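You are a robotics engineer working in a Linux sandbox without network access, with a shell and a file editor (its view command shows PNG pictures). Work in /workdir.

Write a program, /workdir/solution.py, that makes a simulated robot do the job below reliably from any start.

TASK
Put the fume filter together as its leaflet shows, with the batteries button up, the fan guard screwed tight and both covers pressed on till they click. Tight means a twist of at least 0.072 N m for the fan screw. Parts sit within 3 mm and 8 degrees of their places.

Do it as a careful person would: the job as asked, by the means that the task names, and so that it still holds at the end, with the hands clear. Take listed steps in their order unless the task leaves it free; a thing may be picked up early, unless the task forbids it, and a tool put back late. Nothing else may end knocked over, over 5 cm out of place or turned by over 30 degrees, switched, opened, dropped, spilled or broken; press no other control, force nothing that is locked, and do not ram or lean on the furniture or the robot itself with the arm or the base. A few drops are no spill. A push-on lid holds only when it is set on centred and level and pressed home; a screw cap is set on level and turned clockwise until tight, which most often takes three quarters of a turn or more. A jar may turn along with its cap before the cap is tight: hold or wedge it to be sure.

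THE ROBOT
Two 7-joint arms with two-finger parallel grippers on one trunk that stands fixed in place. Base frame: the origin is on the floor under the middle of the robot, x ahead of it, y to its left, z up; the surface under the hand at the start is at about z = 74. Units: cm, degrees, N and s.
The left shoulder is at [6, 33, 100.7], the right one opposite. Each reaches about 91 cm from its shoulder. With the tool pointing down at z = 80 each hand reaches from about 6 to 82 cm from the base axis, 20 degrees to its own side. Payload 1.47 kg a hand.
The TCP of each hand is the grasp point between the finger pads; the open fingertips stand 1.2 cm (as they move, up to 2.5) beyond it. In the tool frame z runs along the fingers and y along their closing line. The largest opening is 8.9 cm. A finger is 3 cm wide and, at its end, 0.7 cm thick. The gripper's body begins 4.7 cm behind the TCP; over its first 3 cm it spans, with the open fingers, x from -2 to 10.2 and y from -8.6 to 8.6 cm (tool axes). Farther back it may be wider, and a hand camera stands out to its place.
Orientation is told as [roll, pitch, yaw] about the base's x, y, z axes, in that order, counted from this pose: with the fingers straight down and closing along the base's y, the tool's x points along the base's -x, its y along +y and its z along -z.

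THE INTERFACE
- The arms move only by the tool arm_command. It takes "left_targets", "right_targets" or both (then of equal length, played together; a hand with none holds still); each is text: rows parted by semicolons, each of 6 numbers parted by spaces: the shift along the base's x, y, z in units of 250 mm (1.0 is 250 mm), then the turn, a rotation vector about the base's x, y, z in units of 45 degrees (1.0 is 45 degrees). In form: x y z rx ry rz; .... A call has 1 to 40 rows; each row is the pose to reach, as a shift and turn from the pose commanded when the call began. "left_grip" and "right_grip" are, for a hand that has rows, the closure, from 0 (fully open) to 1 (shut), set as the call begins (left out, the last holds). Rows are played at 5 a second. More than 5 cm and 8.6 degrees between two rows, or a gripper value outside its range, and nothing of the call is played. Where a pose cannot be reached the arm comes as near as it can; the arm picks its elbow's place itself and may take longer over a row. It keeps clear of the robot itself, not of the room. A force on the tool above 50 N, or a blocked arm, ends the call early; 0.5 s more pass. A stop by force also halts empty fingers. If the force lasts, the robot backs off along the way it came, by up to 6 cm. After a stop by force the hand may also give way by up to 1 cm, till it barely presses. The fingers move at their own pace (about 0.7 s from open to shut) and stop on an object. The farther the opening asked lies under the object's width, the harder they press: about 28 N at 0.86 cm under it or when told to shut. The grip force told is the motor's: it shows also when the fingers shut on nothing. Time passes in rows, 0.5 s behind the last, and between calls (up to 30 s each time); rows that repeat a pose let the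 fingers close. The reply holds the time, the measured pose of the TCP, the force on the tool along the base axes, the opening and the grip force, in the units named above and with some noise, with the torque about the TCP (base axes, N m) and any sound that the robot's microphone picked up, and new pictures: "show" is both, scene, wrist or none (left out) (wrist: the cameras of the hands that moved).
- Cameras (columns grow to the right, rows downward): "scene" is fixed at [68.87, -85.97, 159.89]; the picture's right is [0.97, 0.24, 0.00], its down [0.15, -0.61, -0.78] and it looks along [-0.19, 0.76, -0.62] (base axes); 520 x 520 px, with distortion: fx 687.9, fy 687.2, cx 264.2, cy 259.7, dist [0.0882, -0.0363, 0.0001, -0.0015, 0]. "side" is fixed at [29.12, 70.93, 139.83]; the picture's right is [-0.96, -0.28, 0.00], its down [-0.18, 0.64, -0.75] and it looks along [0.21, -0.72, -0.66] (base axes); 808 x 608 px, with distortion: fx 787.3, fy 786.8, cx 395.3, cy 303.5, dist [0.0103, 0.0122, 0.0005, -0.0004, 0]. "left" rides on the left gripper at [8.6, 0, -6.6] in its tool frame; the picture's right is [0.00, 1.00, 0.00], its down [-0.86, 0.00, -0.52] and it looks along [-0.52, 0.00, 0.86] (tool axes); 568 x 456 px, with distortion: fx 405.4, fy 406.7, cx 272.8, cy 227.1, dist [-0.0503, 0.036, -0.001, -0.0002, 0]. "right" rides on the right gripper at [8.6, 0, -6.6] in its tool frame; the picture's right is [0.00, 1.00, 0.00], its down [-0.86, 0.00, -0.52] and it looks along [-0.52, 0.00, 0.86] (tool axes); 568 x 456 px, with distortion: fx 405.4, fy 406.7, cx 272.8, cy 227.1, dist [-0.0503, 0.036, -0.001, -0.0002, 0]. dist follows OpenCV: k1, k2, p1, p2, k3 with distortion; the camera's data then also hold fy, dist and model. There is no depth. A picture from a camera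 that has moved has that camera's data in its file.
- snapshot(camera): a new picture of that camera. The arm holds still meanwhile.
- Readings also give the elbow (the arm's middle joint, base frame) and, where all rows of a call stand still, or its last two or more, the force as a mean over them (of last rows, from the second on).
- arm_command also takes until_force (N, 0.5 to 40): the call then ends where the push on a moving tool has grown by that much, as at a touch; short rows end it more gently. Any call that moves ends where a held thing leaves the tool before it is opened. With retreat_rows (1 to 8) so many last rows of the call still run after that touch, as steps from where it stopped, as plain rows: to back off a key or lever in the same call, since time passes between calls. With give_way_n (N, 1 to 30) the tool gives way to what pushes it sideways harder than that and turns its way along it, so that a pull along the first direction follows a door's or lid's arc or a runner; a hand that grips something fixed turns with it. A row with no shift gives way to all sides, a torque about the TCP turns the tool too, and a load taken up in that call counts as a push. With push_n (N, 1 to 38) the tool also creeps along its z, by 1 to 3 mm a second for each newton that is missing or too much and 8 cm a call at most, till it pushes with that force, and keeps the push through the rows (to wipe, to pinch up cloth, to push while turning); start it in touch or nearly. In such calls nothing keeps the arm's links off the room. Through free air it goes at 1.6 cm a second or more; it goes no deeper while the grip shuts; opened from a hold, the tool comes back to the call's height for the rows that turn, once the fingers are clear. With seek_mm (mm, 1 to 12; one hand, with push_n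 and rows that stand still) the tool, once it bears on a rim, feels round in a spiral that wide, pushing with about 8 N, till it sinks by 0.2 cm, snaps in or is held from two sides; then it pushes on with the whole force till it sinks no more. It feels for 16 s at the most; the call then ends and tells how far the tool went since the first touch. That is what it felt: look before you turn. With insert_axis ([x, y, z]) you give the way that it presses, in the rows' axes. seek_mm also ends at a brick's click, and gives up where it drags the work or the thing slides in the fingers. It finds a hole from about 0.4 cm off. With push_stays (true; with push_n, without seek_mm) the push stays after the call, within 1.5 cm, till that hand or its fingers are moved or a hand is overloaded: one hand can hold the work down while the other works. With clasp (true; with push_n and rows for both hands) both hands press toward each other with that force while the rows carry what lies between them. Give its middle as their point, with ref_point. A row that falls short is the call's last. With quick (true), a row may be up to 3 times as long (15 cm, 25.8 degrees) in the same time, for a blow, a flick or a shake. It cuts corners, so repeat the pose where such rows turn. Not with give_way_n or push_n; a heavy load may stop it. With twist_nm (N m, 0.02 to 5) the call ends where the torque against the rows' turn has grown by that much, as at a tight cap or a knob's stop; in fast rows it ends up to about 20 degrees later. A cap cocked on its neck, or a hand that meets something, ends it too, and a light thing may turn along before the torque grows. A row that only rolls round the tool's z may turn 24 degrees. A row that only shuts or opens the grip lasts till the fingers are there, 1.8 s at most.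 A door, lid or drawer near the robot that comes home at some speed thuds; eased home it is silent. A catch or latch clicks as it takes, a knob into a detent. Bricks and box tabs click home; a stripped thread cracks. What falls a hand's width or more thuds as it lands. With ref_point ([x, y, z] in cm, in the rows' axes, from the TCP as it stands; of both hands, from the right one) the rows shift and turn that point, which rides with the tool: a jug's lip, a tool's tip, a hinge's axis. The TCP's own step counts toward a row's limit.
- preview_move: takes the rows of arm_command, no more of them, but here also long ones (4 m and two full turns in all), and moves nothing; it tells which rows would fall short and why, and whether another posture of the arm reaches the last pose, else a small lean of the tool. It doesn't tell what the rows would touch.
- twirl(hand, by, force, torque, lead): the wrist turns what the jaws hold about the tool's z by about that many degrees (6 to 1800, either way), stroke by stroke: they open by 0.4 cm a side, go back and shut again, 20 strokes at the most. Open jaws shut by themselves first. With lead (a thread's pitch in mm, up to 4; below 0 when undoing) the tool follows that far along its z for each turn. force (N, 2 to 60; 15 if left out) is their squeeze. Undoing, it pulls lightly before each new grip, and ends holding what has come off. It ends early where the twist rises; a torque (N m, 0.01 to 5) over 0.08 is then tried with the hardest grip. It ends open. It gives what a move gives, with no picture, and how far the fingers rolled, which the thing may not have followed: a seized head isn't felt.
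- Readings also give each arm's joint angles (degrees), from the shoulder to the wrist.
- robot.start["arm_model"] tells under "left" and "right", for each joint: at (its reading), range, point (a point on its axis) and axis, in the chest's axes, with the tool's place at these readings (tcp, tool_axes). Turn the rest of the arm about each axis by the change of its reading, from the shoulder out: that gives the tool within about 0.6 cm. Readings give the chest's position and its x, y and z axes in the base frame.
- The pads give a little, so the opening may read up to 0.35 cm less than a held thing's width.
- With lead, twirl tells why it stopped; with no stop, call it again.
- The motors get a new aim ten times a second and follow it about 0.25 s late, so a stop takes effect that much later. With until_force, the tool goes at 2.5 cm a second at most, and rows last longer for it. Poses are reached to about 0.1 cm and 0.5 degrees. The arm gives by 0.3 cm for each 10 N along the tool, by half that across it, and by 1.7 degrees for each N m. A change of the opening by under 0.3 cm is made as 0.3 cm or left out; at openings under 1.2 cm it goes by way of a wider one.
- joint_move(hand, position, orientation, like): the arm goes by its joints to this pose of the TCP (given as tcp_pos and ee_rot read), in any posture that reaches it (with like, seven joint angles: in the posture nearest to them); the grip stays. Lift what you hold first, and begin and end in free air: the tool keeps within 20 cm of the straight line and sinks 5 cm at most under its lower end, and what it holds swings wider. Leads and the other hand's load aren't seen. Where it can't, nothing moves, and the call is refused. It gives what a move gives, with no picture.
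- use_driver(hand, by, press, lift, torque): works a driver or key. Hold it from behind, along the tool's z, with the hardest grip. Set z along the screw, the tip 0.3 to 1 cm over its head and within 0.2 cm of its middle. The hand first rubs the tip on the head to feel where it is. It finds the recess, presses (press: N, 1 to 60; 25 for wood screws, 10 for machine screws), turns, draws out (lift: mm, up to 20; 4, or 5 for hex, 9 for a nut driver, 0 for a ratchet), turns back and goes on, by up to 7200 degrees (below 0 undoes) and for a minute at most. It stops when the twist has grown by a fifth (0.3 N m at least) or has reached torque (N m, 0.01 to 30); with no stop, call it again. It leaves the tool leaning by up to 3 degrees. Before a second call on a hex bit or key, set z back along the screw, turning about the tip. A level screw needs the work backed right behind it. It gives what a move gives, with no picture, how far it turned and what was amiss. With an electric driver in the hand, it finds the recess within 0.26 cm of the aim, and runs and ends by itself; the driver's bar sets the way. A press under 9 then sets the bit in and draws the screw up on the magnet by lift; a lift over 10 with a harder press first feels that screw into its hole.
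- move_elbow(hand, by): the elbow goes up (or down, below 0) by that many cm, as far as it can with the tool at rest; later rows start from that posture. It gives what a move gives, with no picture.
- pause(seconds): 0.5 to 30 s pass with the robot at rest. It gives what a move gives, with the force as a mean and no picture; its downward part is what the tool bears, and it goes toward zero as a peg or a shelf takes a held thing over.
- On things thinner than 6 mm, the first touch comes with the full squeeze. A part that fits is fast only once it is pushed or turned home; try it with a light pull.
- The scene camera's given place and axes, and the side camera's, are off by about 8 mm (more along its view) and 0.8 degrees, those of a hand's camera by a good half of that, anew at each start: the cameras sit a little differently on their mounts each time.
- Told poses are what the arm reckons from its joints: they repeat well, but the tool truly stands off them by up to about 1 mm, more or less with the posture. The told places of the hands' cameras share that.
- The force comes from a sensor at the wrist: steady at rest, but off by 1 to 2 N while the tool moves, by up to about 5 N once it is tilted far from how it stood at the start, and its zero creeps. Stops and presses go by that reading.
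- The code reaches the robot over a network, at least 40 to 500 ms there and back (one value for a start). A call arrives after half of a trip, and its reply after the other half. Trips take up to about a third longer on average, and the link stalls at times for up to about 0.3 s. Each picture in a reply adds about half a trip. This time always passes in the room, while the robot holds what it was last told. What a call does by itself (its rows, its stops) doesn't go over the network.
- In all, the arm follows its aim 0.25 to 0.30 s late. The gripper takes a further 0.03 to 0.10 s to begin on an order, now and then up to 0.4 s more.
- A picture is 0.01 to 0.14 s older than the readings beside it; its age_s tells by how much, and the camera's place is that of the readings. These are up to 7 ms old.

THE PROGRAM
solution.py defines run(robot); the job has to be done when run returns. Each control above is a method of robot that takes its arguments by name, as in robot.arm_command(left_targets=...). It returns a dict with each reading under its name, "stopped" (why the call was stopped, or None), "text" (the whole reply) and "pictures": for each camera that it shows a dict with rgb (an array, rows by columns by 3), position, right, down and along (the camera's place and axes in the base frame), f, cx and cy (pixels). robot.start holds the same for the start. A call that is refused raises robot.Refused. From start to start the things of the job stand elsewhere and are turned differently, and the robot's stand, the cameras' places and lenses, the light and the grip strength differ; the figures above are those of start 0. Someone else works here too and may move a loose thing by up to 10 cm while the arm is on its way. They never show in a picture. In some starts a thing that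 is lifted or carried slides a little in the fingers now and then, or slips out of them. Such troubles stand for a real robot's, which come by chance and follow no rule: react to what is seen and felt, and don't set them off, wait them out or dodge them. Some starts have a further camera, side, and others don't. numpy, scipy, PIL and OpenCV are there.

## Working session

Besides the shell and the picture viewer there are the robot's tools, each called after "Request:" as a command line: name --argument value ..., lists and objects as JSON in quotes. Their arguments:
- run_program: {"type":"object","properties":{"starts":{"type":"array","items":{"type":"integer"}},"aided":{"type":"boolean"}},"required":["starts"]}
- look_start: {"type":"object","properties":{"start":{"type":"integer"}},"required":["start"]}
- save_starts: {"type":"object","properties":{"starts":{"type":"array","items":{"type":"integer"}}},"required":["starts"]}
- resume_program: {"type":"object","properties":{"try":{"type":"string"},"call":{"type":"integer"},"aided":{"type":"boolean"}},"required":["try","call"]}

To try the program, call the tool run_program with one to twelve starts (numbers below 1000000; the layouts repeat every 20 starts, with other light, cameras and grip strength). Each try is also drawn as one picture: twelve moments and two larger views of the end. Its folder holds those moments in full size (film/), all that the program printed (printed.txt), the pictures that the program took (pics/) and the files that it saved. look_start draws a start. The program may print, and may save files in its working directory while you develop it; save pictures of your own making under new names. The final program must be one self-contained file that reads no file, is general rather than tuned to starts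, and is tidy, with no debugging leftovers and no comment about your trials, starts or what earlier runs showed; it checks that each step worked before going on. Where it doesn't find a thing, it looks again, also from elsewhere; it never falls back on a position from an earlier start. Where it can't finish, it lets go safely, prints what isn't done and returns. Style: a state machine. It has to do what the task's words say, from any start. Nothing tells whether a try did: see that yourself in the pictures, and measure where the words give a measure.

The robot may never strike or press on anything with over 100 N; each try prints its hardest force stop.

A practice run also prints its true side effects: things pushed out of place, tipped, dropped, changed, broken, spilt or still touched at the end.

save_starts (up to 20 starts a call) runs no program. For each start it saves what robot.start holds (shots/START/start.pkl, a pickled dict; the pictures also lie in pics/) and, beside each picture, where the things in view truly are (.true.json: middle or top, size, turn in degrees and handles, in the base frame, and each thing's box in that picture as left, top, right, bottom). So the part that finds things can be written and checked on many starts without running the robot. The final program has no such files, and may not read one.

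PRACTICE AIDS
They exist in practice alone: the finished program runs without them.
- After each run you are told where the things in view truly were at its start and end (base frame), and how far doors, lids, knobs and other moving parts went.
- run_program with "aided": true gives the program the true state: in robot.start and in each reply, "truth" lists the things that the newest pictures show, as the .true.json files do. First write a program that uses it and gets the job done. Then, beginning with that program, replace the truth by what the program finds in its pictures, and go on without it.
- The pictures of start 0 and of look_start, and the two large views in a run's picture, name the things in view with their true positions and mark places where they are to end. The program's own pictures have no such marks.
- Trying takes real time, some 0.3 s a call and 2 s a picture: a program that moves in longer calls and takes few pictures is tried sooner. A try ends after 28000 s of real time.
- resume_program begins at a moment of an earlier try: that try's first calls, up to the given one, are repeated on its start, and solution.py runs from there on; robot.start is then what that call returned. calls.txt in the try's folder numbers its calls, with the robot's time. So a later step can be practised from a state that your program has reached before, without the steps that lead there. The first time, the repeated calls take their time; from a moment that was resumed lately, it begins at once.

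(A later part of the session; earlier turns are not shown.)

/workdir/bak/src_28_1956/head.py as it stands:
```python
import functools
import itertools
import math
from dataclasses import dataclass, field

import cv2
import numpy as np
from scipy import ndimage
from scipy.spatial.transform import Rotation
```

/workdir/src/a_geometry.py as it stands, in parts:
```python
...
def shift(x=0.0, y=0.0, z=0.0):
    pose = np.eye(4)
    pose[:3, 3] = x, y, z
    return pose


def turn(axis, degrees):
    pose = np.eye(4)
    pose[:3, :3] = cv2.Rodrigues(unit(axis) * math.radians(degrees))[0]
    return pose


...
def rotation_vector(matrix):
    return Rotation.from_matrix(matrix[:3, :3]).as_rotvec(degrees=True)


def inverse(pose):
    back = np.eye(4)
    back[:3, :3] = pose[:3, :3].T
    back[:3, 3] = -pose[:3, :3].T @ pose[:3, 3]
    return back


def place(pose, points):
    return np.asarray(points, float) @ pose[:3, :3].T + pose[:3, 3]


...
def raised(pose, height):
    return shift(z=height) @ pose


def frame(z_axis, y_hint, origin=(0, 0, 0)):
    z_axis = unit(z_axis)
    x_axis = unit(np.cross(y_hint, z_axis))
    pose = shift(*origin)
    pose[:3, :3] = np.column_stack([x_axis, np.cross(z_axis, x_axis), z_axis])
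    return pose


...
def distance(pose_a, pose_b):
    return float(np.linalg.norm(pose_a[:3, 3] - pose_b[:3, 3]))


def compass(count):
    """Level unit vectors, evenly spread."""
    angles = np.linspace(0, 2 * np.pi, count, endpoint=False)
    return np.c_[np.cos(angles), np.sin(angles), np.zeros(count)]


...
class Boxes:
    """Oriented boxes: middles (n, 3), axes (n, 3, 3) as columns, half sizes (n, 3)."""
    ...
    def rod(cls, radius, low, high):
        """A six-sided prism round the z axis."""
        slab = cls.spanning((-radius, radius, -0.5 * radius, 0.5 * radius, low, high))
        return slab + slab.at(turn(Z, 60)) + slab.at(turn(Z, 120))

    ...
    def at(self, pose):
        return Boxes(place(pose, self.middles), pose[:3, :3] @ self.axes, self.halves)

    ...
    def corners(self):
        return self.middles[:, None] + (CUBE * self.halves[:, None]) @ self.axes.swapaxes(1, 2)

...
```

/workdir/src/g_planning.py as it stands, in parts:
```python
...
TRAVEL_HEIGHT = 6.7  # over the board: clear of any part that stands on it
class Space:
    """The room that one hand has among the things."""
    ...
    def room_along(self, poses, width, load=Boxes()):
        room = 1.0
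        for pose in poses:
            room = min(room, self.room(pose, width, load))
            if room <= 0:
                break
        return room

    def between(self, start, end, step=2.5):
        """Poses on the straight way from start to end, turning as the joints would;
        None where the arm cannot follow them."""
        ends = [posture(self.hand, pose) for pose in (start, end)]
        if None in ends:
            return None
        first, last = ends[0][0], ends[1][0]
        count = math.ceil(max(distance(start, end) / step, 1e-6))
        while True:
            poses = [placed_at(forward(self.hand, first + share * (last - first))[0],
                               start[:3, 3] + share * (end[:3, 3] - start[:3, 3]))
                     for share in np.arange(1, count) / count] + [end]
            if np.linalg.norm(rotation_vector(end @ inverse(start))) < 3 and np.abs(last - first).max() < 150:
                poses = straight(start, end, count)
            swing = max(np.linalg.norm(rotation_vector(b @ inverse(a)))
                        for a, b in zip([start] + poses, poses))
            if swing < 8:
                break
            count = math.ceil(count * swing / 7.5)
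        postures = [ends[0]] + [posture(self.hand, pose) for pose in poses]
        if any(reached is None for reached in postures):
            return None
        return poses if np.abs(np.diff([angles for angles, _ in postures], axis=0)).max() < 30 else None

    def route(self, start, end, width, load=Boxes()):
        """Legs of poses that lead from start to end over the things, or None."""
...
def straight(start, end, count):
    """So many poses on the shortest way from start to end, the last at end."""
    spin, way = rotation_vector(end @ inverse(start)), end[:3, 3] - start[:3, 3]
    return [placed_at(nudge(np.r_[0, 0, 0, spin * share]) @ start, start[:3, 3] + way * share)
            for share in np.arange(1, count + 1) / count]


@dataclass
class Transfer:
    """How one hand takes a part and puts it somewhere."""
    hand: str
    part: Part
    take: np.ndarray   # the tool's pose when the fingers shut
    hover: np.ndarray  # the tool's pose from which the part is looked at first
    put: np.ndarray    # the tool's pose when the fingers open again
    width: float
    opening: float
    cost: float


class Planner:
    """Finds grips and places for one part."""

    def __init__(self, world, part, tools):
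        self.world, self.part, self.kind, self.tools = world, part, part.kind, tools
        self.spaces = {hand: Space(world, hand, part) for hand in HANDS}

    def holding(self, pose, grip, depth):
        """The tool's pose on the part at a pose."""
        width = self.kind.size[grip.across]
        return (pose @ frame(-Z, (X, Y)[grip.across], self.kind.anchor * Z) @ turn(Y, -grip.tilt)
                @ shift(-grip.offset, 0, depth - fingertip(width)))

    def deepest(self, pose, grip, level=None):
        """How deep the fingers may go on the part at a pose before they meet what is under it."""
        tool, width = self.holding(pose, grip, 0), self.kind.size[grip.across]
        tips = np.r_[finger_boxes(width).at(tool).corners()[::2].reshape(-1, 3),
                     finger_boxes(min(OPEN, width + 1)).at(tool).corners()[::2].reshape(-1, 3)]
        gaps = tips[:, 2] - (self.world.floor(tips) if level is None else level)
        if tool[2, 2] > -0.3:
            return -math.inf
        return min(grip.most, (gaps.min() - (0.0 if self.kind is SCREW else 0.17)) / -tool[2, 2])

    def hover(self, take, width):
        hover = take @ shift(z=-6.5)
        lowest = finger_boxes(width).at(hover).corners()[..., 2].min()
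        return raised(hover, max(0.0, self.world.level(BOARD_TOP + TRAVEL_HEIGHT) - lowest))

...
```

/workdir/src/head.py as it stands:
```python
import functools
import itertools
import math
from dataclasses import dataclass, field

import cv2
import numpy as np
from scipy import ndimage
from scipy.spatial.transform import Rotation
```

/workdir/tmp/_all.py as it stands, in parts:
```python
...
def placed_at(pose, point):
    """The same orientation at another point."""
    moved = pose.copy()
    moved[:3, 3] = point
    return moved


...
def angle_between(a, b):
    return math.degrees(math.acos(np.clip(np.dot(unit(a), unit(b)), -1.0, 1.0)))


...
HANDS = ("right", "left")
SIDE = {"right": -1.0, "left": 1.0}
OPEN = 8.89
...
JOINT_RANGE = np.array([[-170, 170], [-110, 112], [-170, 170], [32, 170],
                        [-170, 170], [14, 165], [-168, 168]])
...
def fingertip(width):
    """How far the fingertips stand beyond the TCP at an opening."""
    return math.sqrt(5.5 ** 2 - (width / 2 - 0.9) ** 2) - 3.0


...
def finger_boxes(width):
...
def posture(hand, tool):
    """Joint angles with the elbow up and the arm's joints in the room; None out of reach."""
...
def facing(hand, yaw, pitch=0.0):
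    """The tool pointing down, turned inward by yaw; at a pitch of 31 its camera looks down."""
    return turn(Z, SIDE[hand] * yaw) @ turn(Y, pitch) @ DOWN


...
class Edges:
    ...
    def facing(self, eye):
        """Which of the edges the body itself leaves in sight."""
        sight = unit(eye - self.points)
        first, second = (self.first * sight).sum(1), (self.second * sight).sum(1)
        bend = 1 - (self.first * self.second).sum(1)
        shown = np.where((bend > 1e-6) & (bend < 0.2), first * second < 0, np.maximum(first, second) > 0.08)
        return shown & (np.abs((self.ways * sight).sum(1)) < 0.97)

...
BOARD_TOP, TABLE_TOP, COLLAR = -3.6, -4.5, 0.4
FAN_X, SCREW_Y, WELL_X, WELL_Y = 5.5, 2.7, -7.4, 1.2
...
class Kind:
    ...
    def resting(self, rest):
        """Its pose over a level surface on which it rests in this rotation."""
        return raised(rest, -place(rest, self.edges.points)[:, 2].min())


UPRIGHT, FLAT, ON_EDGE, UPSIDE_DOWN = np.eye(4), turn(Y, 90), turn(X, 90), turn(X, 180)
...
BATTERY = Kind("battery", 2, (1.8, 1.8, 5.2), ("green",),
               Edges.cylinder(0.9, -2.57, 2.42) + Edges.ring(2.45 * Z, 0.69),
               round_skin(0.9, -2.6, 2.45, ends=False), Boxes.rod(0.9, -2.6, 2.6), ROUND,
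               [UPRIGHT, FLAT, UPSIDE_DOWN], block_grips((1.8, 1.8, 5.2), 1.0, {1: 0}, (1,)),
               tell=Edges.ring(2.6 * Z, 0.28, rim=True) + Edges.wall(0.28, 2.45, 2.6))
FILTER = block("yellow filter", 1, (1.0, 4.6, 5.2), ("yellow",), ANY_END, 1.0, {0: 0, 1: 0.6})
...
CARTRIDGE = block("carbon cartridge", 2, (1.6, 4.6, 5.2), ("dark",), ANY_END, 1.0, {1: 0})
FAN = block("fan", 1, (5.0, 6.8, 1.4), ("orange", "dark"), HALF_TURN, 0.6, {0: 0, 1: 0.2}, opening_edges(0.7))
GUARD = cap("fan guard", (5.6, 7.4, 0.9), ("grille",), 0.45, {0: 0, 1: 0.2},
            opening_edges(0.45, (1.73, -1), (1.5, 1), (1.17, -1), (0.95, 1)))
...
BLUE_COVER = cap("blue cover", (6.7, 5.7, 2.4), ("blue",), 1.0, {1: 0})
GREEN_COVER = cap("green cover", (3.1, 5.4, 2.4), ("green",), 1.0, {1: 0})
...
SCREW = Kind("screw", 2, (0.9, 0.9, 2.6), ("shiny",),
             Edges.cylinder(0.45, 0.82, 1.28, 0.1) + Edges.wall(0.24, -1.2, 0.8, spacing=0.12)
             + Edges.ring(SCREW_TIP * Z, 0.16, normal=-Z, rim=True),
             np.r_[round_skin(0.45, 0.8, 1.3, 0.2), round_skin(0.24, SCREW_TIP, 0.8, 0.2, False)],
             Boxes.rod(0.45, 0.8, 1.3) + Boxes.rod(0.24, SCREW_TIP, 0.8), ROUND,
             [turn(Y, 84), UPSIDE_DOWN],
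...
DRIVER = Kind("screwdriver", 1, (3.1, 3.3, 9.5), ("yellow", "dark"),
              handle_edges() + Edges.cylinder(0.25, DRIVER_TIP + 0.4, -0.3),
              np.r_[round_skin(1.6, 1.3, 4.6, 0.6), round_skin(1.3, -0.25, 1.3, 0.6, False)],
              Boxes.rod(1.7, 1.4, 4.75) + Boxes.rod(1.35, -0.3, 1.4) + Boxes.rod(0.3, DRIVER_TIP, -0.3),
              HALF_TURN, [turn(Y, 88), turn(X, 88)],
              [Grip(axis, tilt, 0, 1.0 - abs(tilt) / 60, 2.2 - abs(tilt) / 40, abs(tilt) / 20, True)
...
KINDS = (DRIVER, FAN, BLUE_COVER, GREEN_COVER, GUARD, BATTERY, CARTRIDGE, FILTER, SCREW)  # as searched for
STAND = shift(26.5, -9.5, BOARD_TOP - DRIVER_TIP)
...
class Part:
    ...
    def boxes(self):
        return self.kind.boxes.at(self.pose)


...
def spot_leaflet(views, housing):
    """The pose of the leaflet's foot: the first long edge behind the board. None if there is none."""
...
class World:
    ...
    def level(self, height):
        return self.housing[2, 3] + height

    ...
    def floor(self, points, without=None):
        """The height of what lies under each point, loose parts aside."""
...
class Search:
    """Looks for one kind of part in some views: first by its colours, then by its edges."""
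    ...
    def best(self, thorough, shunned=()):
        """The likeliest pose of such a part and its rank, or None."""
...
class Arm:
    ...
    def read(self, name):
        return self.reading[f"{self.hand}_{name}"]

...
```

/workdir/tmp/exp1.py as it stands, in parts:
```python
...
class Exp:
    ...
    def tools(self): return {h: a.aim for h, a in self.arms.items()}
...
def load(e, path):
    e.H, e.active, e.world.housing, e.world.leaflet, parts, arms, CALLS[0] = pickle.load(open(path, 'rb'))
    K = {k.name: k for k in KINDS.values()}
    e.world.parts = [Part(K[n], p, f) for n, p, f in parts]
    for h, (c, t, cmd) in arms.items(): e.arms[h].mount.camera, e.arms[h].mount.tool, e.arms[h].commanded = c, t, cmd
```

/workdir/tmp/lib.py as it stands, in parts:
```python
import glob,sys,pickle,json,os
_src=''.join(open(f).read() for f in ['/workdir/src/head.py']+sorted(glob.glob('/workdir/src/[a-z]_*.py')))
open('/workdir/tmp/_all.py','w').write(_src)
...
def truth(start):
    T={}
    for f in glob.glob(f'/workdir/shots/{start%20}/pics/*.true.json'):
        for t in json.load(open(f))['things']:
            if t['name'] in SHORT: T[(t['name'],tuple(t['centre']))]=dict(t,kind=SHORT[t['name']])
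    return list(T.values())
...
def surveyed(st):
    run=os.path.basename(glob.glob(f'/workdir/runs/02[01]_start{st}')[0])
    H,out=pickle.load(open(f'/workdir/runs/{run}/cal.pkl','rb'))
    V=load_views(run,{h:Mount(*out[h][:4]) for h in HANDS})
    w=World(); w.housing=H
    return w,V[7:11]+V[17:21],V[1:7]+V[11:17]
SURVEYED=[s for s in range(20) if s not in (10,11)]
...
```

```bash
cd /workdir; cat tmp/exp1.py; echo ------; cat tmp/run3.py
```

```text
KINDS={'green battery':BATTERY,'yellow dust filter':FILTER,'carbon cartridge':CARTRIDGE,'filter fan':FAN,'fan guard':GUARD,'blue cartridge cover':BLUE_COVER,'green battery cover':GREEN_COVER,'fan screw':SCREW}
def snap(hold, kind):
    """centre and square a held part between the pads"""
    axes = hold[:3, :3]
    if kind.is_round:
        old = axes[:, 2]; new = unit(old * (1, 0, 1))
    else:
        k = np.abs(axes[1]).argmax(); old = axes[:, k]; new = Y * np.sign(old[1])
    fix = nudge(np.r_[0, 0, 0, np.degrees(np.cross(old, new))])
    return placed_at(fix @ hold, hold[:3, 3] * (1, 0, 1))
class Exp:
    def __init__(self, robot):
        self.robot = robot; self.arms = {h: Arm(robot, h) for h in HANDS}; self.world = World(); self.H = {}
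        self.active = None
    def parked(self, h): return placed_at(facing(h, 60), (28, SIDE[h] * 50, 105))
    def use(self, h):
        if self.active not in (None, h): self.travel(self.arms[self.active], self.parked(self.active))
        self.active = h
        if h in self.H: self.world.housing = self.H[h]
        return self.arms[h]
    def travel(self, arm, goal, part=None, hold=None):
        legs = Space(self.world, arm.hand, part).route(arm.aim, goal, arm.width, part.kind.boxes.at(hold) if hold is not None else Boxes())
        if legs is None: raise Trouble('no route')
        return arm.follow(legs)
    def setup(self):
        w = self.world
        self.arms['left'].swing(self.parked('left'))
        arm = self.arms['right']
        arm.swing(aimed_at(facing('right', 90, 31), np.array([55, -6, DECK]), 32))
        w.housing, m = spot_housing(arm.look()); w.leaflet = w.housing @ shift(0, 13.5, TABLE_TOP) @ turn(X, 62)
        for h in HANDS:
            arm = self.use(h); views = []
            for yaw, pitch, d in ((90, 31, 28), (0, 0, 20), (90, 0, 18), (90, 31, 19), (180, 15, 20), (270, 0, 18)):
                try: self.travel(arm, aimed_at(facing(h, yaw, pitch), w.housing[:3, 3], d)); views.append(arm.look())
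                except Trouble: note('no cal view', h, yaw, pitch)
            self.H[h] = w.housing = calibrate(views, w.housing)
            note('cal', h, six(arm.mount.camera), six(arm.mount.tool), six(w.housing))
        for t in self.robot.start['truth']:
            if t['name'] in KINDS and 'size' in t and not any(np.allclose(p.pose[:3,3], t['centre']) for p in w.parts):
                w.parts.append(Part(KINDS[t['name']], shift(*t['centre']) @ turn(Z, t['yaw'])))
    def tools(self): return {h: a.aim for h, a in self.arms.items()}
    def screens(self, part):
        return sum((p.boxes for p in self.world.parts if p is not part), Boxes())
    def pick(self, part, seat):
        t = Planner(self.world, part, self.tools()).fitting(seat)
        if t is None: raise Trouble('no plan')
        grip = inverse(part.pose) @ t.take; goal = inverse(self.world.housing) @ t.put @ inverse(grip)
        arm = self.use(t.hand)
        arm.set_opening(t.opening); self.travel(arm, t.hover)
        v = arm.look()
        guess = placed_at(part.pose, (*part.pose[:2, 3], self.world.level(BOARD_TOP) + part.kind.size[2] / 2))
        f = fit_pose([v], part.kind.edges, guess, (.3, .3, .02, .1, .1, 2), NEAR + ((2, 0),), self.screens(part))
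        note('seen', part.kind.name, six(inverse(guess) @ f.pose), round(f.share, 2), f.count)
        part.pose = f.pose
        arm.glide(part.pose @ grip, 1.0, until_force=4)
        note('at take', six(inverse(part.pose @ grip) @ arm.tool))
        arm.set_opening(t.width - 0.9)
        hold = snap(inverse(arm.tool) @ part.pose, part.kind)
        arm.glide(raised(arm.aim, 3), 1.5)
        return arm, t, hold, goal
    def fit(self, part, seat, entry):
        note('=====', part.kind.name)
        arm, t, hold, goal = self.pick(part, seat)
        w = self.world
        lift = entry + 1.0 - (seat[2, 3] - part.kind.size[2] / 2)
        over = lambda H, up: raised(H @ goal @ inverse(hold), up)
        self.travel(arm, over(w.housing, lift), part, hold)
        v = arm.look()
        base = placed_at(np.eye(4), hold[:3, 3])
        g = fit_pose([v], part.kind.edges.at(inverse(base) @ hold), v.tool @ base, (.3, .03, .1, .2, 2, .2), NEAR + ((2, 0),))
        note('in hand', six(inverse(v.tool @ base) @ g.pose), round(g.share, 2), g.count)
        hold = inverse(v.tool) @ g.pose @ inverse(base) @ hold
        f = fit_pose([v], HOUSING_EDGES, w.housing, (.1, .1, .03, .05, .05, .2), NEAR[1:], self.screens(part) + part.kind.boxes.at(v.tool @ hold).grown(.1))
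        note('housing', six(inverse(w.housing) @ f.pose), round(f.share, 2), f.count)
        H = f.pose
        where = lambda: six(inverse(H @ goal) @ arm.tool @ hold)
        note('hover', where())
        arm.steer(over(H, lift - .8), 3); note('low', where())
        s = arm.glide(over(H, lift - 1.6) @ inverse(arm.tool) @ arm.aim, .5, until_force=3); note('enter', where())
        if s:
            arm.look()
            arm.play([arm.aim], push_n=8, seek_mm=3); note('seek', where(), arm.reading['text'][-400:])
        s = arm.glide(raised(arm.aim, -(where()[2] + 0.3)), .5, until_force=4); note('down', where())
        part.pose = arm.tool @ hold
        arm.set_opening(min(OPEN, t.width + .7))
        arm.glide(raised(arm.aim, 6), 2); v = arm.look()
        f = fit_pose([v], part.kind.edges, part.pose, (.2, .2, .3, 1, 1, 1), NEAR, HOUSING_BOXES.at(H).grown(-.02) + self.screens(part))
        note('after', six(inverse(H @ goal) @ f.pose), round(f.share, 2), f.count)
        part.fitted = True
        return arm
def save(e, name):
    pickle.dump((e.H, e.active, e.world.housing, e.world.leaflet, [(p.kind.name, p.pose, p.fitted) for p in e.world.parts], {h: (a.mount.camera, a.mount.tool, a.commanded) for h, a in e.arms.items()}, CALLS[0]), open(f'state_{CALLS[0]}.pkl', 'wb'))
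    note('SAVED', CALLS[0], name)
def load(e, path):
    e.H, e.active, e.world.housing, e.world.leaflet, parts, arms, CALLS[0] = pickle.load(open(path, 'rb'))
    K = {k.name: k for k in KINDS.values()}
    e.world.parts = [Part(K[n], p, f) for n, p, f in parts]
    for h, (c, t, cmd) in arms.items(): e.arms[h].mount.camera, e.arms[h].mount.tool, e.arms[h].commanded = c, t, cmd
------
def inhand(arm, part, hold):
    v = arm.look(); base = placed_at(np.eye(4), hold[:3, 3])
    g = fit_pose([v], part.kind.edges.at(inverse(base) @ hold), v.tool @ base, (.1, .03, .03, .2, .3, .2), NEAR + ((2, 0),))
    note('in hand', six(inverse(v.tool @ base) @ g.pose), round(g.share, 2), g.count, arm.width)
    return inverse(v.tool) @ g.pose @ inverse(base) @ hold
def cover(e, part, seat, n):
    w = e.world
    arm, t, hold, goal = e.pick(part, seat)
    over = lambda H, up: raised(H @ goal @ inverse(hold), up)
    if n:
        arm.glide(raised(arm.aim, 5), 2); a = arm.aim
        b = placed_at(turn(Z, -10) @ a, a[:3, 3] + (3, -8, 2))
        for k in range(n):
            s = arm.play((straight(a, b, 8) + [b] + straight(b, a, 8) + [a]) * 2); inhand(arm, part, hold)
            if s: return
    e.travel(arm, over(w.housing, 3), part, hold); hold = inhand(arm, part, hold)
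    v = arm.look()
    f = fit_pose([v], HOUSING_EDGES, w.housing, (.1, .1, .03, .05, .05, .2), NEAR[1:], e.screens(part) + part.kind.boxes.at(v.tool @ hold).grown(.1))
    note('housing', six(inverse(w.housing) @ f.pose), round(f.share, 2), f.count)
    H = w.housing
    where = lambda: six(inverse(H @ goal) @ arm.tool @ hold)
    arm.steer(over(H, 2.4), 3); note('low', where())
    for k in range(2):
        arm.glide(raised(arm.aim, -where()[2] - .3), .5, until_force=6); note('down', where())
    save(e, 'down')
    arm.play([arm.aim], push_n=12, seek_mm=2); note('seek', where())
    arm.play([arm.aim] * 10, push_n=25); note('push', where(), arm.read('force'))
    arm.look()
    arm.set_opening(min(OPEN, t.width + .7)); arm.glide(raised(arm.aim, 4), 2); v = arm.look()
    part.pose = H @ goal
    f = fit_pose([v], part.kind.edges, raised(part.pose, .2), (.2, .2, .3, 1, 1, 1), NEAR, HOUSING_BOXES.at(H).grown(-.02))
    note('after', six(inverse(H @ goal) @ f.pose), round(f.share, 2), f.count)
    save(e, 'set'); part.fitted = True
    arm.set_opening(0)
    tip = lambda: place(inverse(H) @ arm.tool, fingertip(0) * Z)
    arm.glide(raised(arm.aim, 3.2 - tip()[2]), 1); note(tip())
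    arm.glide(raised(arm.aim, -1), .2, until_force=3); note('touch', tip())
    for k in range(14):
        arm.glide(raised(arm.aim, -.2), .2, rest=2); note('press', tip(), arm.read('force'))
        if 'heard' in arm.reading or arm.read('force')[2] > 42: break
    arm.glide(raised(arm.aim, 2.5), 1); arm.glide(raised(arm.aim, -2.5), .3, until_force=3); note('touch', tip())
    arm.glide(raised(arm.aim, 4), 1); arm.set_opening(OPEN); v = arm.look()
    f = fit_pose([v], part.kind.edges, part.pose, (.2, .2, .3, 1, 1, 1), NEAR, HOUSING_BOXES.at(H).grown(-.02))
    note('after', six(inverse(H @ goal) @ f.pose), round(f.share, 2), f.count)
def run(robot):
    e = Exp(robot); load(e, '/workdir/runs/009_start4/state_145.pkl')
    w = e.world; arm = e.use('right')
    w.parts.append(Part(DRIVER, w.housing @ STAND)); KINDS['d'] = DRIVER
    e.travel(arm, e.parked('right'))
    for h in HANDS: e.arms[h].swing(e.parked(h))
    for kind, x, n in ((GREEN_COVER, -7.4, 0), (BLUE_COVER, -2.1, 0)):
        cover(e, [p for p in w.parts if p.kind is kind][0], shift(x, 0, 1.2), n)
```

```bash
cd /workdir; cat tmp/run2.py; ls tmp; ls runs
```

```text
def screw_pose(e, v, part):
    w = e.world; fits = []
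    for yaw in range(0, 360, 15):
        g = shift(*part.pose[:2, 3], w.level(BOARD_TOP)) @ turn(Z, yaw)
        f = fit_pose([v], SCREW.edges.at(SCREW.rest), g, (.3, .3, .01, .1, .1, 10), ((4, 12), (3, 0), (2, 0), (2, 0)))
        fits.append(f)
    fits.sort(key=lambda f: -f.share)
    note('screw fits', [(round(f.share, 2), six(f.pose)[[0, 1, 5]].tolist()) for f in fits[:4]])
    return fits[0].pose @ SCREW.rest
def do_screw(e, part, seat):
    w = e.world
    arm = e.use('right')
    for yaw in (0, 90, 180):
        try: e.travel(arm, aimed_at(facing('right', yaw, 10), part.pose[:3, 3], 22)); break
        except Trouble: pass
    part.pose = screw_pose(e, arm.look(), part)
    for k in range(3):
        pl = Planner(w, part, e.tools()); t = pl.fitting(seat); done = t is not None
        t = t or pl.staging(seat)
        note('plan', t.hand, done, six(t.take), six(t.put), t.opening)
        arm = e.use(t.hand)
        arm.set_opening(t.opening); e.travel(arm, t.hover)
        grip = inverse(part.pose) @ t.take; goal = inverse(w.housing) @ t.put @ inverse(grip)
        v = arm.look()
        f = fit_pose([v], SCREW.edges, part.pose, (.1, .1, .1, 2, 2, .1), NEAR + ((2, 0),))
        note('seen', six(inverse(part.pose) @ f.pose), round(f.share, 2), f.count)
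        part.pose = placed_at(f.pose, f.pose[:3, 3] + unit(f.pose[:3, 3] - v.eye) / unit(f.pose[:3, 3] - v.eye)[2] * (part.pose[2, 3] - f.pose[2, 3]))
        take = part.pose @ grip
        arm.glide(raised(take, 1.0), 1.5, until_force=4)
        arm.steer(raised(take, .4), 2)
        arm.glide(raised(arm.aim, -.8), .15, until_force=2)
        note('touch', six(inverse(take) @ arm.tool), arm.tool[2, 3] - take[2, 3])
        arm.set_opening(0)
        hold = snap(inverse(raised(arm.tool, part.pose[2, 3] * 0 + take[2, 3] - arm.tool[2, 3])) @ part.pose, part.kind)
        note('hold', six(hold))
        arm.glide(raised(arm.aim, 3), 1.5)
        over = lambda up: raised(w.housing @ goal @ inverse(hold), up)
        e.travel(arm, over(2.0), part, hold)
        v = arm.look()
        base = placed_at(np.eye(4), place(hold, HEAD * Z))
        g = fit_pose([v], part.kind.edges.at(inverse(base) @ hold), v.tool @ base, (.1, .02, .1, 1, 4, 1), NEAR + ((2, 0),))
        note('in hand', six(inverse(v.tool @ base) @ g.pose), round(g.share, 2), g.count)
        hold = inverse(v.tool) @ g.pose @ inverse(base) @ hold
        if done:
            guard = [p for p in w.parts if p.kind is GUARD][0]
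            f = fit_pose([v], GUARD.edges, guard.pose, (.2, .2, .1, 1, 1, 1), NEAR + ((2, 0),))
            note('guard', six(inverse(w.housing) @ f.pose), round(f.share, 2), f.count)
            hole = min((place(f.pose, (0, s * SCREW_Y, .45)) for s in (1, -1)), key=lambda p: np.linalg.norm(p - place(w.housing, seat[:3, 3])))
            over = lambda up: raised(placed_at(w.housing @ goal, hole + 1.3 * Z) @ inverse(hold), up)
            arm.steer(over(.3), 3); v = arm.look()
            o = e.arms['right' if arm.hand == 'left' else 'left']
            if seat[1, 3] < 0:
                e.travel(o, aimed_at(turn(Z, 90) @ turn(Y, -30) @ DOWN, hole - 2 * Y + Z, 19)); o.look()
            for k in range(2):
                arm.glide(raised(arm.aim, -.6 - (arm.tool[2, 3] - over(0)[2, 3])), .25, until_force=3)
                note('inserted', six(inverse(over(0)) @ arm.tool), arm.tool[2, 3] - over(0)[2, 3])
                arm.look()
                if seat[1, 3] < 0: o.look()
            save(e, 'in')
        else:
            arm.glide(over(.1), 1.0, until_force=2)
        part.pose = arm.tool @ hold
        arm.set_opening(1.8); arm.look()
        arm.glide(raised(arm.aim, 5), 2); arm.look()
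        if seat[1, 3] < 0: o.look(); e.travel(o, e.parked(o.hand))
        if done: break
    part.fitted = True
    save(e, 'screw')

KINDS['d'] = DRIVER
def do_driver(e):
    w = e.world; arm = e.use('right'); d = [p for p in w.parts if p.kind is DRIVER][0]
    pl = Planner(w, d, e.tools())
    ways = [(c, g, take, hover, op) for g in DRIVER.grips if g.tilt == 0 for c, depth, take, hover, op in pl.takes('right', d.pose, g, g.most)]
    c, g, take, hover, op = min(ways, key=lambda x: x[0])
    arm.set_opening(op + 1); e.travel(arm, raised(hover, 1))
    grip = inverse(d.pose) @ take
    v = arm.look()
    f = fit_pose([v], handle_edges(), d.pose, (.2, .2, .02, .5, .5, 15), NEAR + ((2, 0),) * 2)
    note('driver', six(inverse(w.housing) @ f.pose), f.share, f.count)
    d.pose = shift(*f.pose[:3, 3]) @ turn(Z, rotation_vector(f.pose)[2]); home = d.pose.copy()
    arm.glide(raised(d.pose @ grip, 4), 1.5); arm.steer(raised(d.pose @ grip, 3.3), 2)
    arm.glide(raised(arm.aim, -3.3), 1.0, until_force=4)
    arm.set_opening(0); arm.play([arm.aim] * 2)
    hold = snap(inverse(arm.tool) @ d.pose, DRIVER); note('hold', six(hold))
    arm.glide(raised(arm.aim, 5), 1.5); arm.look()
    save(e, 'driver lifted')
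    guard = [p for p in w.parts if p.kind is GUARD][0]
    for side in (-1, 1):
        head = place(w.housing, (FAN_X, side * SCREW_Y, 2.6))
        over = lambda up: placed_at(facing('right', 90), head + up * Z - facing('right', 90)[:3, :3] @ place(hold, DRIVER_TIP * Z))
        e.travel(arm, over(2.5), d, hold); v = arm.look()
        f = fit_pose([v], GUARD.edges, guard.pose, (.2, .2, .1, 1, 1, 1), NEAR + ((2, 0),))
        note('guard', six(inverse(w.housing) @ f.pose), round(f.share, 2), f.count)
        head = min((place(f.pose, (0, s * SCREW_Y, .45)) for s in (1, -1)), key=lambda p: np.linalg.norm(p - head)); head[2] = w.level(2.6)
        arm.steer(over(.7), 3); arm.look()
        for k in range(3):
            arm.call('use_driver', hand='right', by=3600, press=10, lift=4, torque=0.1); note(arm.reading['text'].split('chest axes')[1])
            arm.commanded = arm.told; note('tip', place(inverse(w.housing) @ arm.tool @ hold, DRIVER_TIP * Z)); arm.look()
            if arm.reading['stopped']: break
        arm.glide(raised(arm.aim, 3), 1.0); arm.look(); save(e, 'driven')
    back = lambda up: raised(home @ inverse(hold), up)
    e.travel(arm, back(4.5), d, hold); arm.look(); arm.steer(back(3.4), 3); arm.look()
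    arm.glide(raised(arm.aim, -3.6), .5, until_force=4); note('back', arm.tool[2, 3] - back(0)[2, 3])
    arm.set_opening(5); arm.glide(raised(arm.aim, 7), 2); arm.look(); save(e, 'driver back')
def run(robot):
    e = Exp(robot); load(e, '/workdir/runs/009_start4/state_145.pkl')
    w = e.world; arm = e.use('right')
    arm.set_opening(OPEN)
    e.travel(arm, e.parked('right'))
    for h in HANDS: e.arms[h].swing(e.parked(h))
    w.parts.append(Part(DRIVER, w.housing @ STAND))
    screws = [p for p in w.parts if p.kind is SCREW]
    for p, s in zip(screws, (-1, 1)):
        try: do_screw(e, p, shift(5.5, s * 2.7, 1.7 + 1.3 - .7))
        except Trouble as t: note('TROUBLE', t)
        p.pose = w.housing @ shift(5.5, s * 2.7, 1.3)
_all.py
base.py
build.py
cal.pkl
cal2.pkl
cal8.pkl
cam.py
collect.py
dev.py
exp1.py
fing.py
fit_housing.py
kin.py
lib.py
m.png
mont.py
o.png
o1.png
o2.png
opt.py
pnp.py
run1.py
run2.py
run3.py
survey_run.py
t_b1.py
t_b2.py
t_cal.py
t_col.py
t_creep.py
t_d1.py
t_d2.py
t_d3.py
t_f4.py
t_f5.py
t_f6.py
t_fing.py
t_fing2.py
t_fing3.py
t_lay.py
t_m1.py
t_m2.py
t_m3.py
t_m4.py
t_p.py
t_plan.py
t_s1.py
t_s2.py
t_s3.py
t_s4.py
t_s5.py
t_spot.py
t_v.py
t_v2.py
t_v3.py
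002_start16
003_start16
004_start4
005_start4
006_start8
007_start11
008_start14
008_start18
008_start5
009_start4
009_start9
010_start4
011_start4
012_start4
013_start4
014_start4
015_start4
016_start4
017_start4
018_start4
019_start4
020_start0
020_start1
020_start2
020_start3
020_start4
020_start5
020_start6
020_start7
020_start8
020_start9
021_start12
021_start13
021_start14
021_start15
021_start16
021_start17
021_start18
021_start19
```

View /workdir/start0/pics/000_scene.png

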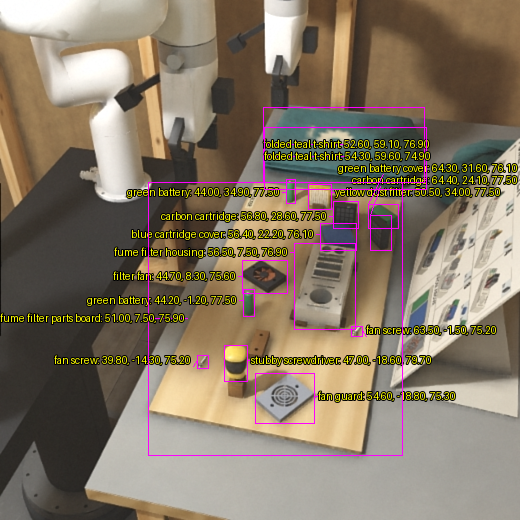

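```bash
cd /workdir; cp -r src bak/src_$(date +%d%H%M); python3 - <<'EOF'
import re
p='src/g_planning.py'
s=open(p).read()
head=s[:s.index('@dataclass\nclass Transfer')]
new='''@dataclass
class Transfer:
    """How one hand takes a part and puts it somewhere."""
    hand: str
    part: Part
    grip: Grip
    take: np.ndarray   # the tool's pose when the fingers shut
    hold: np.ndarray   # the part's pose in the tool from then on
    opening: float
    cost: float
    goal: np.ndarray = None  # where the part is to be let go, in the housing's frame

    @property
    def width(self):
        return self.part.kind.size[self.grip.across]


class Planner:
    """Finds grips and places for one part."""

    def __init__(self, world, part, tools):
        self.world, self.part, self.kind, self.tools = world, part, part.kind, tools
        self.spaces = {hand: Space(world, hand, part) for hand in HANDS}

    def holding(self, grip, depth):
        """The tool's pose in the part's frame."""
        return (frame(-Z, (X, Y)[grip.across], self.kind.anchor * Z) @ turn(Y, -grip.tilt)
                @ shift(-grip.offset, 0, depth - fingertip(self.kind.size[grip.across])))

    def deepest(self, pose, grip):
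        """How deep the fingers may go on the part at a pose before they meet what is under it."""
        tool, width = pose @ self.holding(grip, 0), self.kind.size[grip.across]
        if tool[2, 2] > -0.3:
            return -math.inf
        tips = (finger_boxes(width) + finger_boxes(min(OPEN, width + 1))).at(tool).corners()[::2].reshape(-1, 3)
        gap = (tips[:, 2] - self.world.floor(tips, self.part)).min()
        return min(grip.most, (gap - (0.0 if self.kind is SCREW else 0.17)) / -tool[2, 2])

    def hover(self, take, opening):
        """The tool's pose from which the part is looked at first."""
        hover = take @ shift(z=-6.5)
        lowest = finger_boxes(round(opening, 1)).at(hover).corners()[..., 2].min()
        return raised(hover, max(0.0, self.world.level(BOARD_TOP + TRAVEL_HEIGHT) - lowest))

    def room_to_take(self, hand, take, width, opening):
        space = self.spaces[hand]
        return min(space.room_along([take] + straight(take, self.hover(take, opening), 3), opening),
                   space.room_along([take, raised(take, 3.0)], width))

    def effort(self, hand, pose):
        """A small cost for poses far from where the hand is, or near the end of its reach."""
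        angles = posture(hand, pose)[0]
        tight = np.clip(1 - np.minimum(angles - JOINT_RANGE[:, 0], JOINT_RANGE[:, 1] - angles) / 15, 0, 1)
        now = self.tools[hand]
        return 0.6 * tight.sum() + min(distance(pose, now), 10) / 60 + min(swivel(pose, now), 90) / 300

    def taking(self, hand, pose, grip, most):
        """The best way to take the part at a pose with a grip, at most so deep; None if there is none."""
        width, ways = self.kind.size[grip.across], []
        if self.kind.is_round and abs(pose[2, 2]) < 0.99:
            pose = frame(pose[:3, 2], np.cross(Z, pose[:3, 2]), pose[:3, 3])
        for variant in (pose @ spin for spin in self.kind.turns):
            if abs(variant[2, grip.across]) > (0.1 if self.kind.is_round else 0.45):
                continue
            depth = min(most, self.deepest(variant, grip))
            if depth < grip.least:
                continue
            take = variant @ self.holding(grip, depth)
            for spare in (1.8, 0.9):
                opening = min(OPEN, width + spare)
                room = self.room_to_take(hand, take, width, opening)
                if room > 0.2:
                    cost = grip.cost + 2.8 - room - spare + min(most, 1 + grip.least) - min(depth, 1 + grip.least)
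                    ways.append(Transfer(hand, self.part, grip, take, inverse(take) @ variant, opening,
                                         cost + self.effort(hand, take)))
                if room > 0.2 or room == -math.inf:
                    break
        return cheapest(ways)

    def putting(self, transfer, goals):
        """The transfer with the best of the goals, or None where the hand has no room at any."""
        space, ways = self.spaces[transfer.hand], []
        for goal in goals:
            put = goal @ inverse(transfer.hold)
            room = min(space.room(put, transfer.width), space.room_along(
                [put, raised(put, 2.5), raised(put, 5)], min(OPEN, transfer.width + 0.7)))
            if room > 0.08:
                ways.append(replace(transfer, goal=inverse(self.world.housing) @ goal,
                                    cost=transfer.cost + 1 - room + self.effort(transfer.hand, put) / 2))
        return cheapest(ways)

    def transfers(self, pose, goals, grips):
        """Transfers from a pose to one of the goals: the best for each grip and hand."""
        for grip in sorted(grips, key=lambda grip: grip.cost):
            most = self.deepest(goals[0], grip) if self.kind is not SCREW else max(
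                self.deepest(goal, grip) for goal in goals)
            for hand in HANDS if most >= grip.least else ():
                transfer = self.taking(hand, pose, grip, most)
                transfer = transfer and self.putting(transfer, goals)
                if transfer:
                    yield transfer

    def fitting(self, seat, pose=None):
        """The best transfer straight to a seat, which is given in the housing's frame; or None."""
        goals = [self.world.housing @ seat @ spin for spin in self.kind.turns if spin[2, 2] > 0]
        return cheapest(self.transfers(self.part.pose if pose is None else pose, goals,
                                       [grip for grip in self.kind.grips if grip.fits]))

    def spots(self, rest):
        """Free places on the board for the part in a rest, the roomiest near the housing first."""
        things, found, spots = self.spaces["right"].things, [], []
        probe = Boxes.rod(0.5, 0.2, 3.0)
        reach = np.linalg.norm(place(rest, self.kind.hull)[:, :2], axis=1).max()
        for x, y in itertools.product(range(-27, 28, 3), range(-18, 8, 3)):
            spot = self.world.housing @ shift(x, y, BOARD_TOP)
            room = probe.at(spot).gap(things, 9.0) - reach
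            if room > 0.6:
                found.append((math.hypot(x, y + 12) / 6 - min(room, 4.5), spot))
        for _, spot in sorted(found, key=lambda entry: entry[0]):
            if all(distance(spot, other) > 5 for other in spots):
                spots.append(spot)
        return spots[:8]

    def prospect(self, seat, pose, handy):
        """What the next transfer would cost from a pose: to the seat from a handy rest, else upright."""
        if handy:
            transfer = self.fitting(seat, pose)
        else:
            transfer = cheapest(self.taking(hand, pose, grip, grip.most) for hand in HANDS
                                for grip in self.kind.grips if abs(grip.tilt) == 45 and not grip.offset)
        return transfer.cost if transfer else math.inf

    def placings(self, seat):
        """Groups of poses in which the part would be good to be had: one group for each spot and rest."""
        for rest in (rest for rest in self.kind.rests if rest[2, 2] > -0.5):
            for spot in self.spots(rest):
                poses = [spot @ turn(Z, yaw) @ self.kind.resting(rest) for yaw in range(0, 360, 30)]
                period = 12 if rest[2, 2] < 0.99 else 1 if self.kind.is_round else 6
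                costs = [self.prospect(seat, pose, rest is self.kind.rests[0]) for pose in poses[:period]]
                good = [pose for pose, cost in zip(poses, itertools.cycle(costs)) if cost < min(costs) + 0.5]
                if good:
                    yield good

    def staging(self, seat):
        """A transfer to a free place from which the part is better to be had, or None."""
        grips = [grip for grip in self.kind.grips
                 if any(self.taking(hand, self.part.pose, grip, grip.most) for hand in HANDS)]
        for goals in self.placings(seat) if grips else ():
            transfer = cheapest(itertools.islice(self.transfers(self.part.pose, goals, grips), 6))
            if transfer:
                return transfer
        return None


def cheapest(transfers):
    return min(filter(None, transfers), key=lambda transfer: transfer.cost, default=None)

'''
s=head+new
s=s.replace("np.linalg.norm(rotation_vector(end @ inverse(start))) < 3","swivel(start, end) < 3")
s=s.replace('''            swing = max(np.linalg.norm(rotation_vector(b @ inverse(a)))
                        for a, b in zip([start] + poses, poses))
''','''            swing = max(swivel(a, b) for a, b in zip([start] + poses, poses))
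''')
open(p,'w').write(s)
p='src/a_geometry.py'
s=open(p).read()
s=s.replace('''def compass(count):''','''def swivel(pose_a, pose_b):
    """The angle between the orientations of two poses."""
    return math.degrees(math.acos(np.clip(((pose_a[:3, :3] * pose_b[:3, :3]).sum() - 1) / 2, -1, 1)))


def compass(count):''')
open(p,'w').write(s)
p='src/head.py'
s=open(p).read()
s=s.replace("import functools","import enum\nimport functools").replace("dataclass, field","dataclass, field, replace")
open(p,'w').write(s)
EOF
cat tmp/t_plan.py; python3 - <<'EOF'
import sys; sys.path.insert(0,'/workdir/tmp')
from lib import *
for st in range(20):
    T=truth(st); print(st,[ (t['kind'],t.get('yaw'),t.get('tilt')) for t in T if t['kind'] in('driver','H') or t.get('tilt',0)>3 and t['kind']!='L'])
EOF
```

```text
from lib import *
import time
SEATS=[(BATTERY,shift(WELL_X,-WELL_Y,-.6)),(BATTERY,shift(WELL_X,WELL_Y,-.6)),(FILTER,shift(-4.4,0,-.6)),(CARTRIDGE,shift(-2.5,0,-.6)),(CARTRIDGE,shift(-.3,0,-.6)),(FAN,shift(5.5,0,.7)),(GUARD,shift(5.5,0,1.15)),(SCREW,shift(5.5,-2.7,1.6+1.3-.7)),(SCREW,shift(5.5,2.7,1.6+1.3-.7)),(BLUE_COVER,shift(-2.1,0,1.2)),(GREEN_COVER,shift(-7.4,0,1.2))]
for st in map(int,sys.argv[1:]):
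    w=world_of(st); tools={h:placed_at(facing(h,60),(28,SIDE[h]*50,105)) for h in HANDS}; out=[]; t0=time.time()
    for kind,seat in SEATS:
        parts=[p for p in w.parts if p.kind is kind and not p.fitted]
        if not parts: continue
        p=parts[0]; s=kind.name[:3]+':'
        for k in range(4):
            pl=Planner(w,p,tools); t=pl.fitting(seat); done=t is not None
            t=t or pl.staging(seat)
            if not t: s+='FAIL'; break
            sp=pl.spaces[t.hand]; hold=inverse(t.take)@p.pose
            r1=sp.route(tools[t.hand],t.hover,t.opening); r2=sp.route(raised(t.take,3),raised(t.put,5),t.width,kind.boxes.at(hold))
            s+=t.hand[0].upper() if done else t.hand[0]+f'({angle_between(t.take[:3,2],-Z):.0f})'
            s+=('' if r1 else '!1')+('' if r2 else '!2')
            p.pose=t.put@hold; tools[t.hand]=raised(t.put,5)
            if done: break
        p.fitted=True; p.pose=w.housing@seat
        if kind is SCREW: p.pose=raised(p.pose,-1)
        out.append(s)
    print(st,' '.join(out),round(time.time()-t0))
0 [('screw', 149.0, 83), ('screw', -1.0, 83), ('driver', 95.0, 83), ('H', -90.0, 0)]
1 [('guard', -17.0, 12), ('screw', -97.0, 83), ('screw', -73.0, 83), ('driver', 95.0, 83), ('H', -90.0, 0)]
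2 [('screw', -171.0, 83), ('screw', -58.0, 83), ('green cover', 81.0, 12), ('driver', 95.0, 83), ('H', -90.0, 0)]
3 [('screw', 0.0, 83), ('screw', 39.0, 83), ('driver', 95.0, 83), ('H', -90.0, 0)]
4 [('screw', -30.0, 83), ('screw', -21.0, 83), ('driver', 95.0, 83), ('H', -90.0, 0)]
5 [('battery', -90.0, 90), ('screw', -121.0, 83), ('screw', -126.0, 83), ('driver', 95.0, 83), ('H', -90.0, 0)]
6 [('screw', -164.0, 83), ('screw', 127.0, 90), ('driver', 95.0, 83), ('H', -90.0, 0)]
7 [('screw', -138.0, 83), ('screw', 72.0, 83), ('driver', 95.0, 83), ('H', -90.0, 0)]
8 [('guard', 54.0, 10), ('screw', 81.0, 83), ('screw', 46.0, 83), ('driver', 95.0, 83), ('H', -90.0, 0)]
9 [('screw', -39.0, 83), ('screw', 130.0, 83), ('driver', 95.0, 83), ('H', -90.0, 0)]
10 [('screw', 148.0, 83), ('screw', 52.0, 83), ('driver', 95.0, 83), ('H', -90.0, 0)]
11 [('screw', 126.0, 83), ('screw', 3.0, 83), ('driver', 95.0, 83), ('H', -90.0, 0)]
12 [('screw', -12.0, 59), ('screw', -179.0, 83), ('driver', 95.0, 83), ('H', -90.0, 0)]
13 [('screw', -37.0, 83), ('screw', -160.0, 83), ('driver', 95.0, 83), ('H', -90.0, 0)]
14 [('battery', -135.0, 46), ('screw', -116.0, 83), ('screw', 7.0, 83), ('green cover', -75.0, 14), ('driver', 95.0, 83), ('H', -90.0, 0)]
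15 [('screw', 1.0, 83), ('screw', 0.0, 64), ('driver', 95.0, 83), ('H', -90.0, 0)]
16 [('battery', 19.0, 49), ('guard', 28.0, 11), ('screw', -178.0, 83), ('screw', -89.0, 83), ('green cover', 7.0, 19), ('driver', 95.0, 83), ('H', -90.0, 0)]
17 [('guard', 96.0, 12), ('screw', 5.0, 83), ('screw', -70.0, 83), ('driver', 95.0, 83), ('H', -90.0, 0)]
18 [('carbon', 160.0, 90), ('screw', 111.0, 83), ('screw', 101.0, 83), ('driver', 95.0, 83), ('H', -90.0, 0)]
19 [('guard', 162.0, 10), ('screw', 166.0, 82), ('screw', -117.0, 83), ('green cover', 39.0, 11), ('driver', 95.0, 83), ('H', -90.0, 0)]
```

```bash
cd /workdir; python3 - <<'EOF'
p='src/g_planning.py'
s=open(p).read()
s=s.replace('''    def deepest(self, pose, grip):
        """How deep the fingers may go on the part at a pose before they meet what is under it."""''','''    def deepest(self, pose, grip, floor=None):
        """How deep the fingers may go on the part at a pose before they meet the floor under it."""''')
s=s.replace('''        gap = (tips[:, 2] - self.world.floor(tips, self.part)).min()
''','''        gap = (tips[:, 2] - (floor or self.world.floor(tips, self.part))).min()
''')
s=s.replace('''    def transfers(self, pose, goals, grips):
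        """Transfers from a pose to one of the goals: the best for each grip and hand."""''','''    def transfers(self, pose, goals, grips, floor):
        """Transfers from a pose to one of the goals, over a floor: the best for each grip and hand."""''')
s=s.replace('''            most = self.deepest(goals[0], grip) if self.kind is not SCREW else max(
                self.deepest(goal, grip) for goal in goals)
''','''            most = self.deepest(goals[0], grip, self.world.level(floor))
''')
s=s.replace('''                                       [grip for grip in self.kind.grips if grip.fits]))''','''                                       [grip for grip in self.kind.grips if grip.fits], COLLAR + 0.05))''')
s=s.replace("self.transfers(self.part.pose, goals, grips), 6","self.transfers(self.part.pose, goals, grips, BOARD_TOP), 6")
open(p,'w').write(s)
EOF
cat > tmp/t_plan2.py <<'EOF'
from lib import *
import time
from multiprocessing import Pool
SEATS=[(BATTERY,shift(WELL_X,-WELL_Y,-.6)),(BATTERY,shift(WELL_X,WELL_Y,-.6)),(FILTER,shift(-4.4,0,-.6)),(CARTRIDGE,shift(-2.5,0,-.6)),(CARTRIDGE,shift(-.3,0,-.6)),(FAN,shift(5.5,0,.7)),(GUARD,shift(5.5,0,1.28)),(SCREW,shift(5.5,-2.7,2.3)),(SCREW,shift(5.5,2.7,2.3)),(BLUE_COVER,shift(-2.1,0,1.2)),(GREEN_COVER,shift(-7.4,0,1.2))]
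def one(st):
    w,S,C=surveyed(st); w.leaflet=spot_leaflet(S,w.housing); w.parts.append(Part(DRIVER,w.housing@STAND,True))
    f=f'/workdir/tmp/world_{st}.pkl'
    if os.path.exists(f): w.parts+=[Part([k for k in KINDS if k.name==n][0],P) for n,P in pickle.load(open(f,'rb'))]
    else:
        for k in KINDS[1:]:
            for n in range(k.count):
                e=Search(w,k,S).best(False)
                if e and e[1]>.25:
                    P=e[0] if e[0][2,2]>-.3 or k is SCREW else e[0]@UPSIDE_DOWN
                    w.parts.append(Part(k,P))
        pickle.dump([(p.kind.name,p.pose) for p in w.parts[1:]],open(f,'wb'))
    tools={h:placed_at(facing(h,60),(28,SIDE[h]*50,105)) for h in HANDS}; out=[]; t0=time.time()
    for kind,seat in SEATS:
        parts=[p for p in w.parts if p.kind is kind and not p.fitted]
        if not parts: continue
        p=parts[0]; s=kind.name[:3]+':'; t1=time.time()
        for k in range(4):
            pl=Planner(w,p,tools); t=pl.fitting(seat); done=t is not None
            t=t or pl.staging(seat)
            if not t: s+='FAIL'; break
            sp=pl.spaces[t.hand]; put=w.housing@t.goal@inverse(t.hold)
            r1=sp.route(tools[t.hand],pl.hover(t.take,t.opening),t.opening); r2=sp.route(raised(t.take,3),raised(put,5),t.width,kind.boxes.at(t.hold))
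            s+=t.hand[0].upper() if done else t.hand[0]+f'({angle_between(t.take[:3,2],-Z):.0f})'
            s+=('' if r1 else '!1')+('' if r2 else '!2')
            p.pose=put@t.hold; tools[t.hand]=raised(put,5)
            if done: break
        if time.time()-t1>4: s+=f'[{time.time()-t1:.0f}s]'
        p.fitted=True; p.pose=w.housing@seat
        if kind is SCREW: p.pose=raised(p.pose,-1)
        out.append(s)
    return f"{st} {' '.join(out)} {time.time()-t0:.0f}"
with Pool(2,maxtasksperchild=1) as p:
    for l in p.imap(one,list(map(int,sys.argv[1:])) or SURVEYED): print(l,flush=True)
EOF
cd tmp; OMP_NUM_THREADS=1 timeout 570 python3 t_plan2.py
```

```text
0 bat:L bat:R yel:L car:L car:L fan:R fan:R scr:R scr:R blu:L gre:L 3
1 bat:R bat:L yel:L car:L car:L fan:R fan:r(20)R scr:FAIL scr:r(51)R blu:R gre:L 7
2 bat:L bat:L yel:L car:R car:R fan:R fan:R scr:r(0)R scr:l(0)L blu:R gre:L 7
3 bat:R bat:R yel:L car:L car:L fan:L fan:R scr:FAIL scr:R blu:R gre:L 4
4 bat:L bat:L yel:L car:L car:L fan:L fan:R scr:R scr:l(51)L blu:L gre:L 6
5 bat:L bat:r(55)L yel:L car:L car:L fan:R fan:R scr:r(0)R scr:l(46)L blu:R gre:L 9
6 bat:R bat:R yel:L car:R car:L fan:L fan:R scr:l(0)L scr:L blu:R gre:L 5
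7 bat:R bat:R yel:L car:R car:R fan:R fan:R scr:r(0)L scr:R blu:R gre:L 6
8 bat:L bat:L yel:R car:L car:R fan:R fan:R scr:r(0)L scr:R blu:R gre:R 6
9 bat:L bat:R yel:L car:R car:R fan:L fan:R scr:r(0)R scr:L blu:R gre:L 5
12 bat:R bat:R yel:L car:R car:R fan:R fan:R scr:FAIL scr:R blu:L gre:L 4
13 bat:L bat:R yel:L car:R car:L fan:L fan:R scr:L scr:R blu:R gre:R 4
14 bat:r(0)L[6s] bat:l(13)l(45)L[9s] yel:L car:L car:R fan:R fan:R scr:R scr:L blu:L gre:l(7)L 18
15 bat:L bat:L yel:L car:R car:R fan:R fan:R scr:FAIL scr:FAIL blu:L gre:L 3
16 bat:R bat:l(4)R yel:L car:L car:R fan:R fan:R scr:l(0)L scr:l(0)L blu:L gre:r(48)L 12
17 bat:L bat:R yel:L car:l(0)R car:R fan:R fan:R scr:r(21)R scr:R blu:L gre:L 9
18 bat:L bat:R yel:L car:R car:l(55)R fan:R fan:R scr:L scr:l(0)R blu:R gre:R 6
19 bat:L bat:L yel:L car:L car:L fan:L fan:R scr:FAIL[17s] scr:L blu:R gre:l(14)R 22
```

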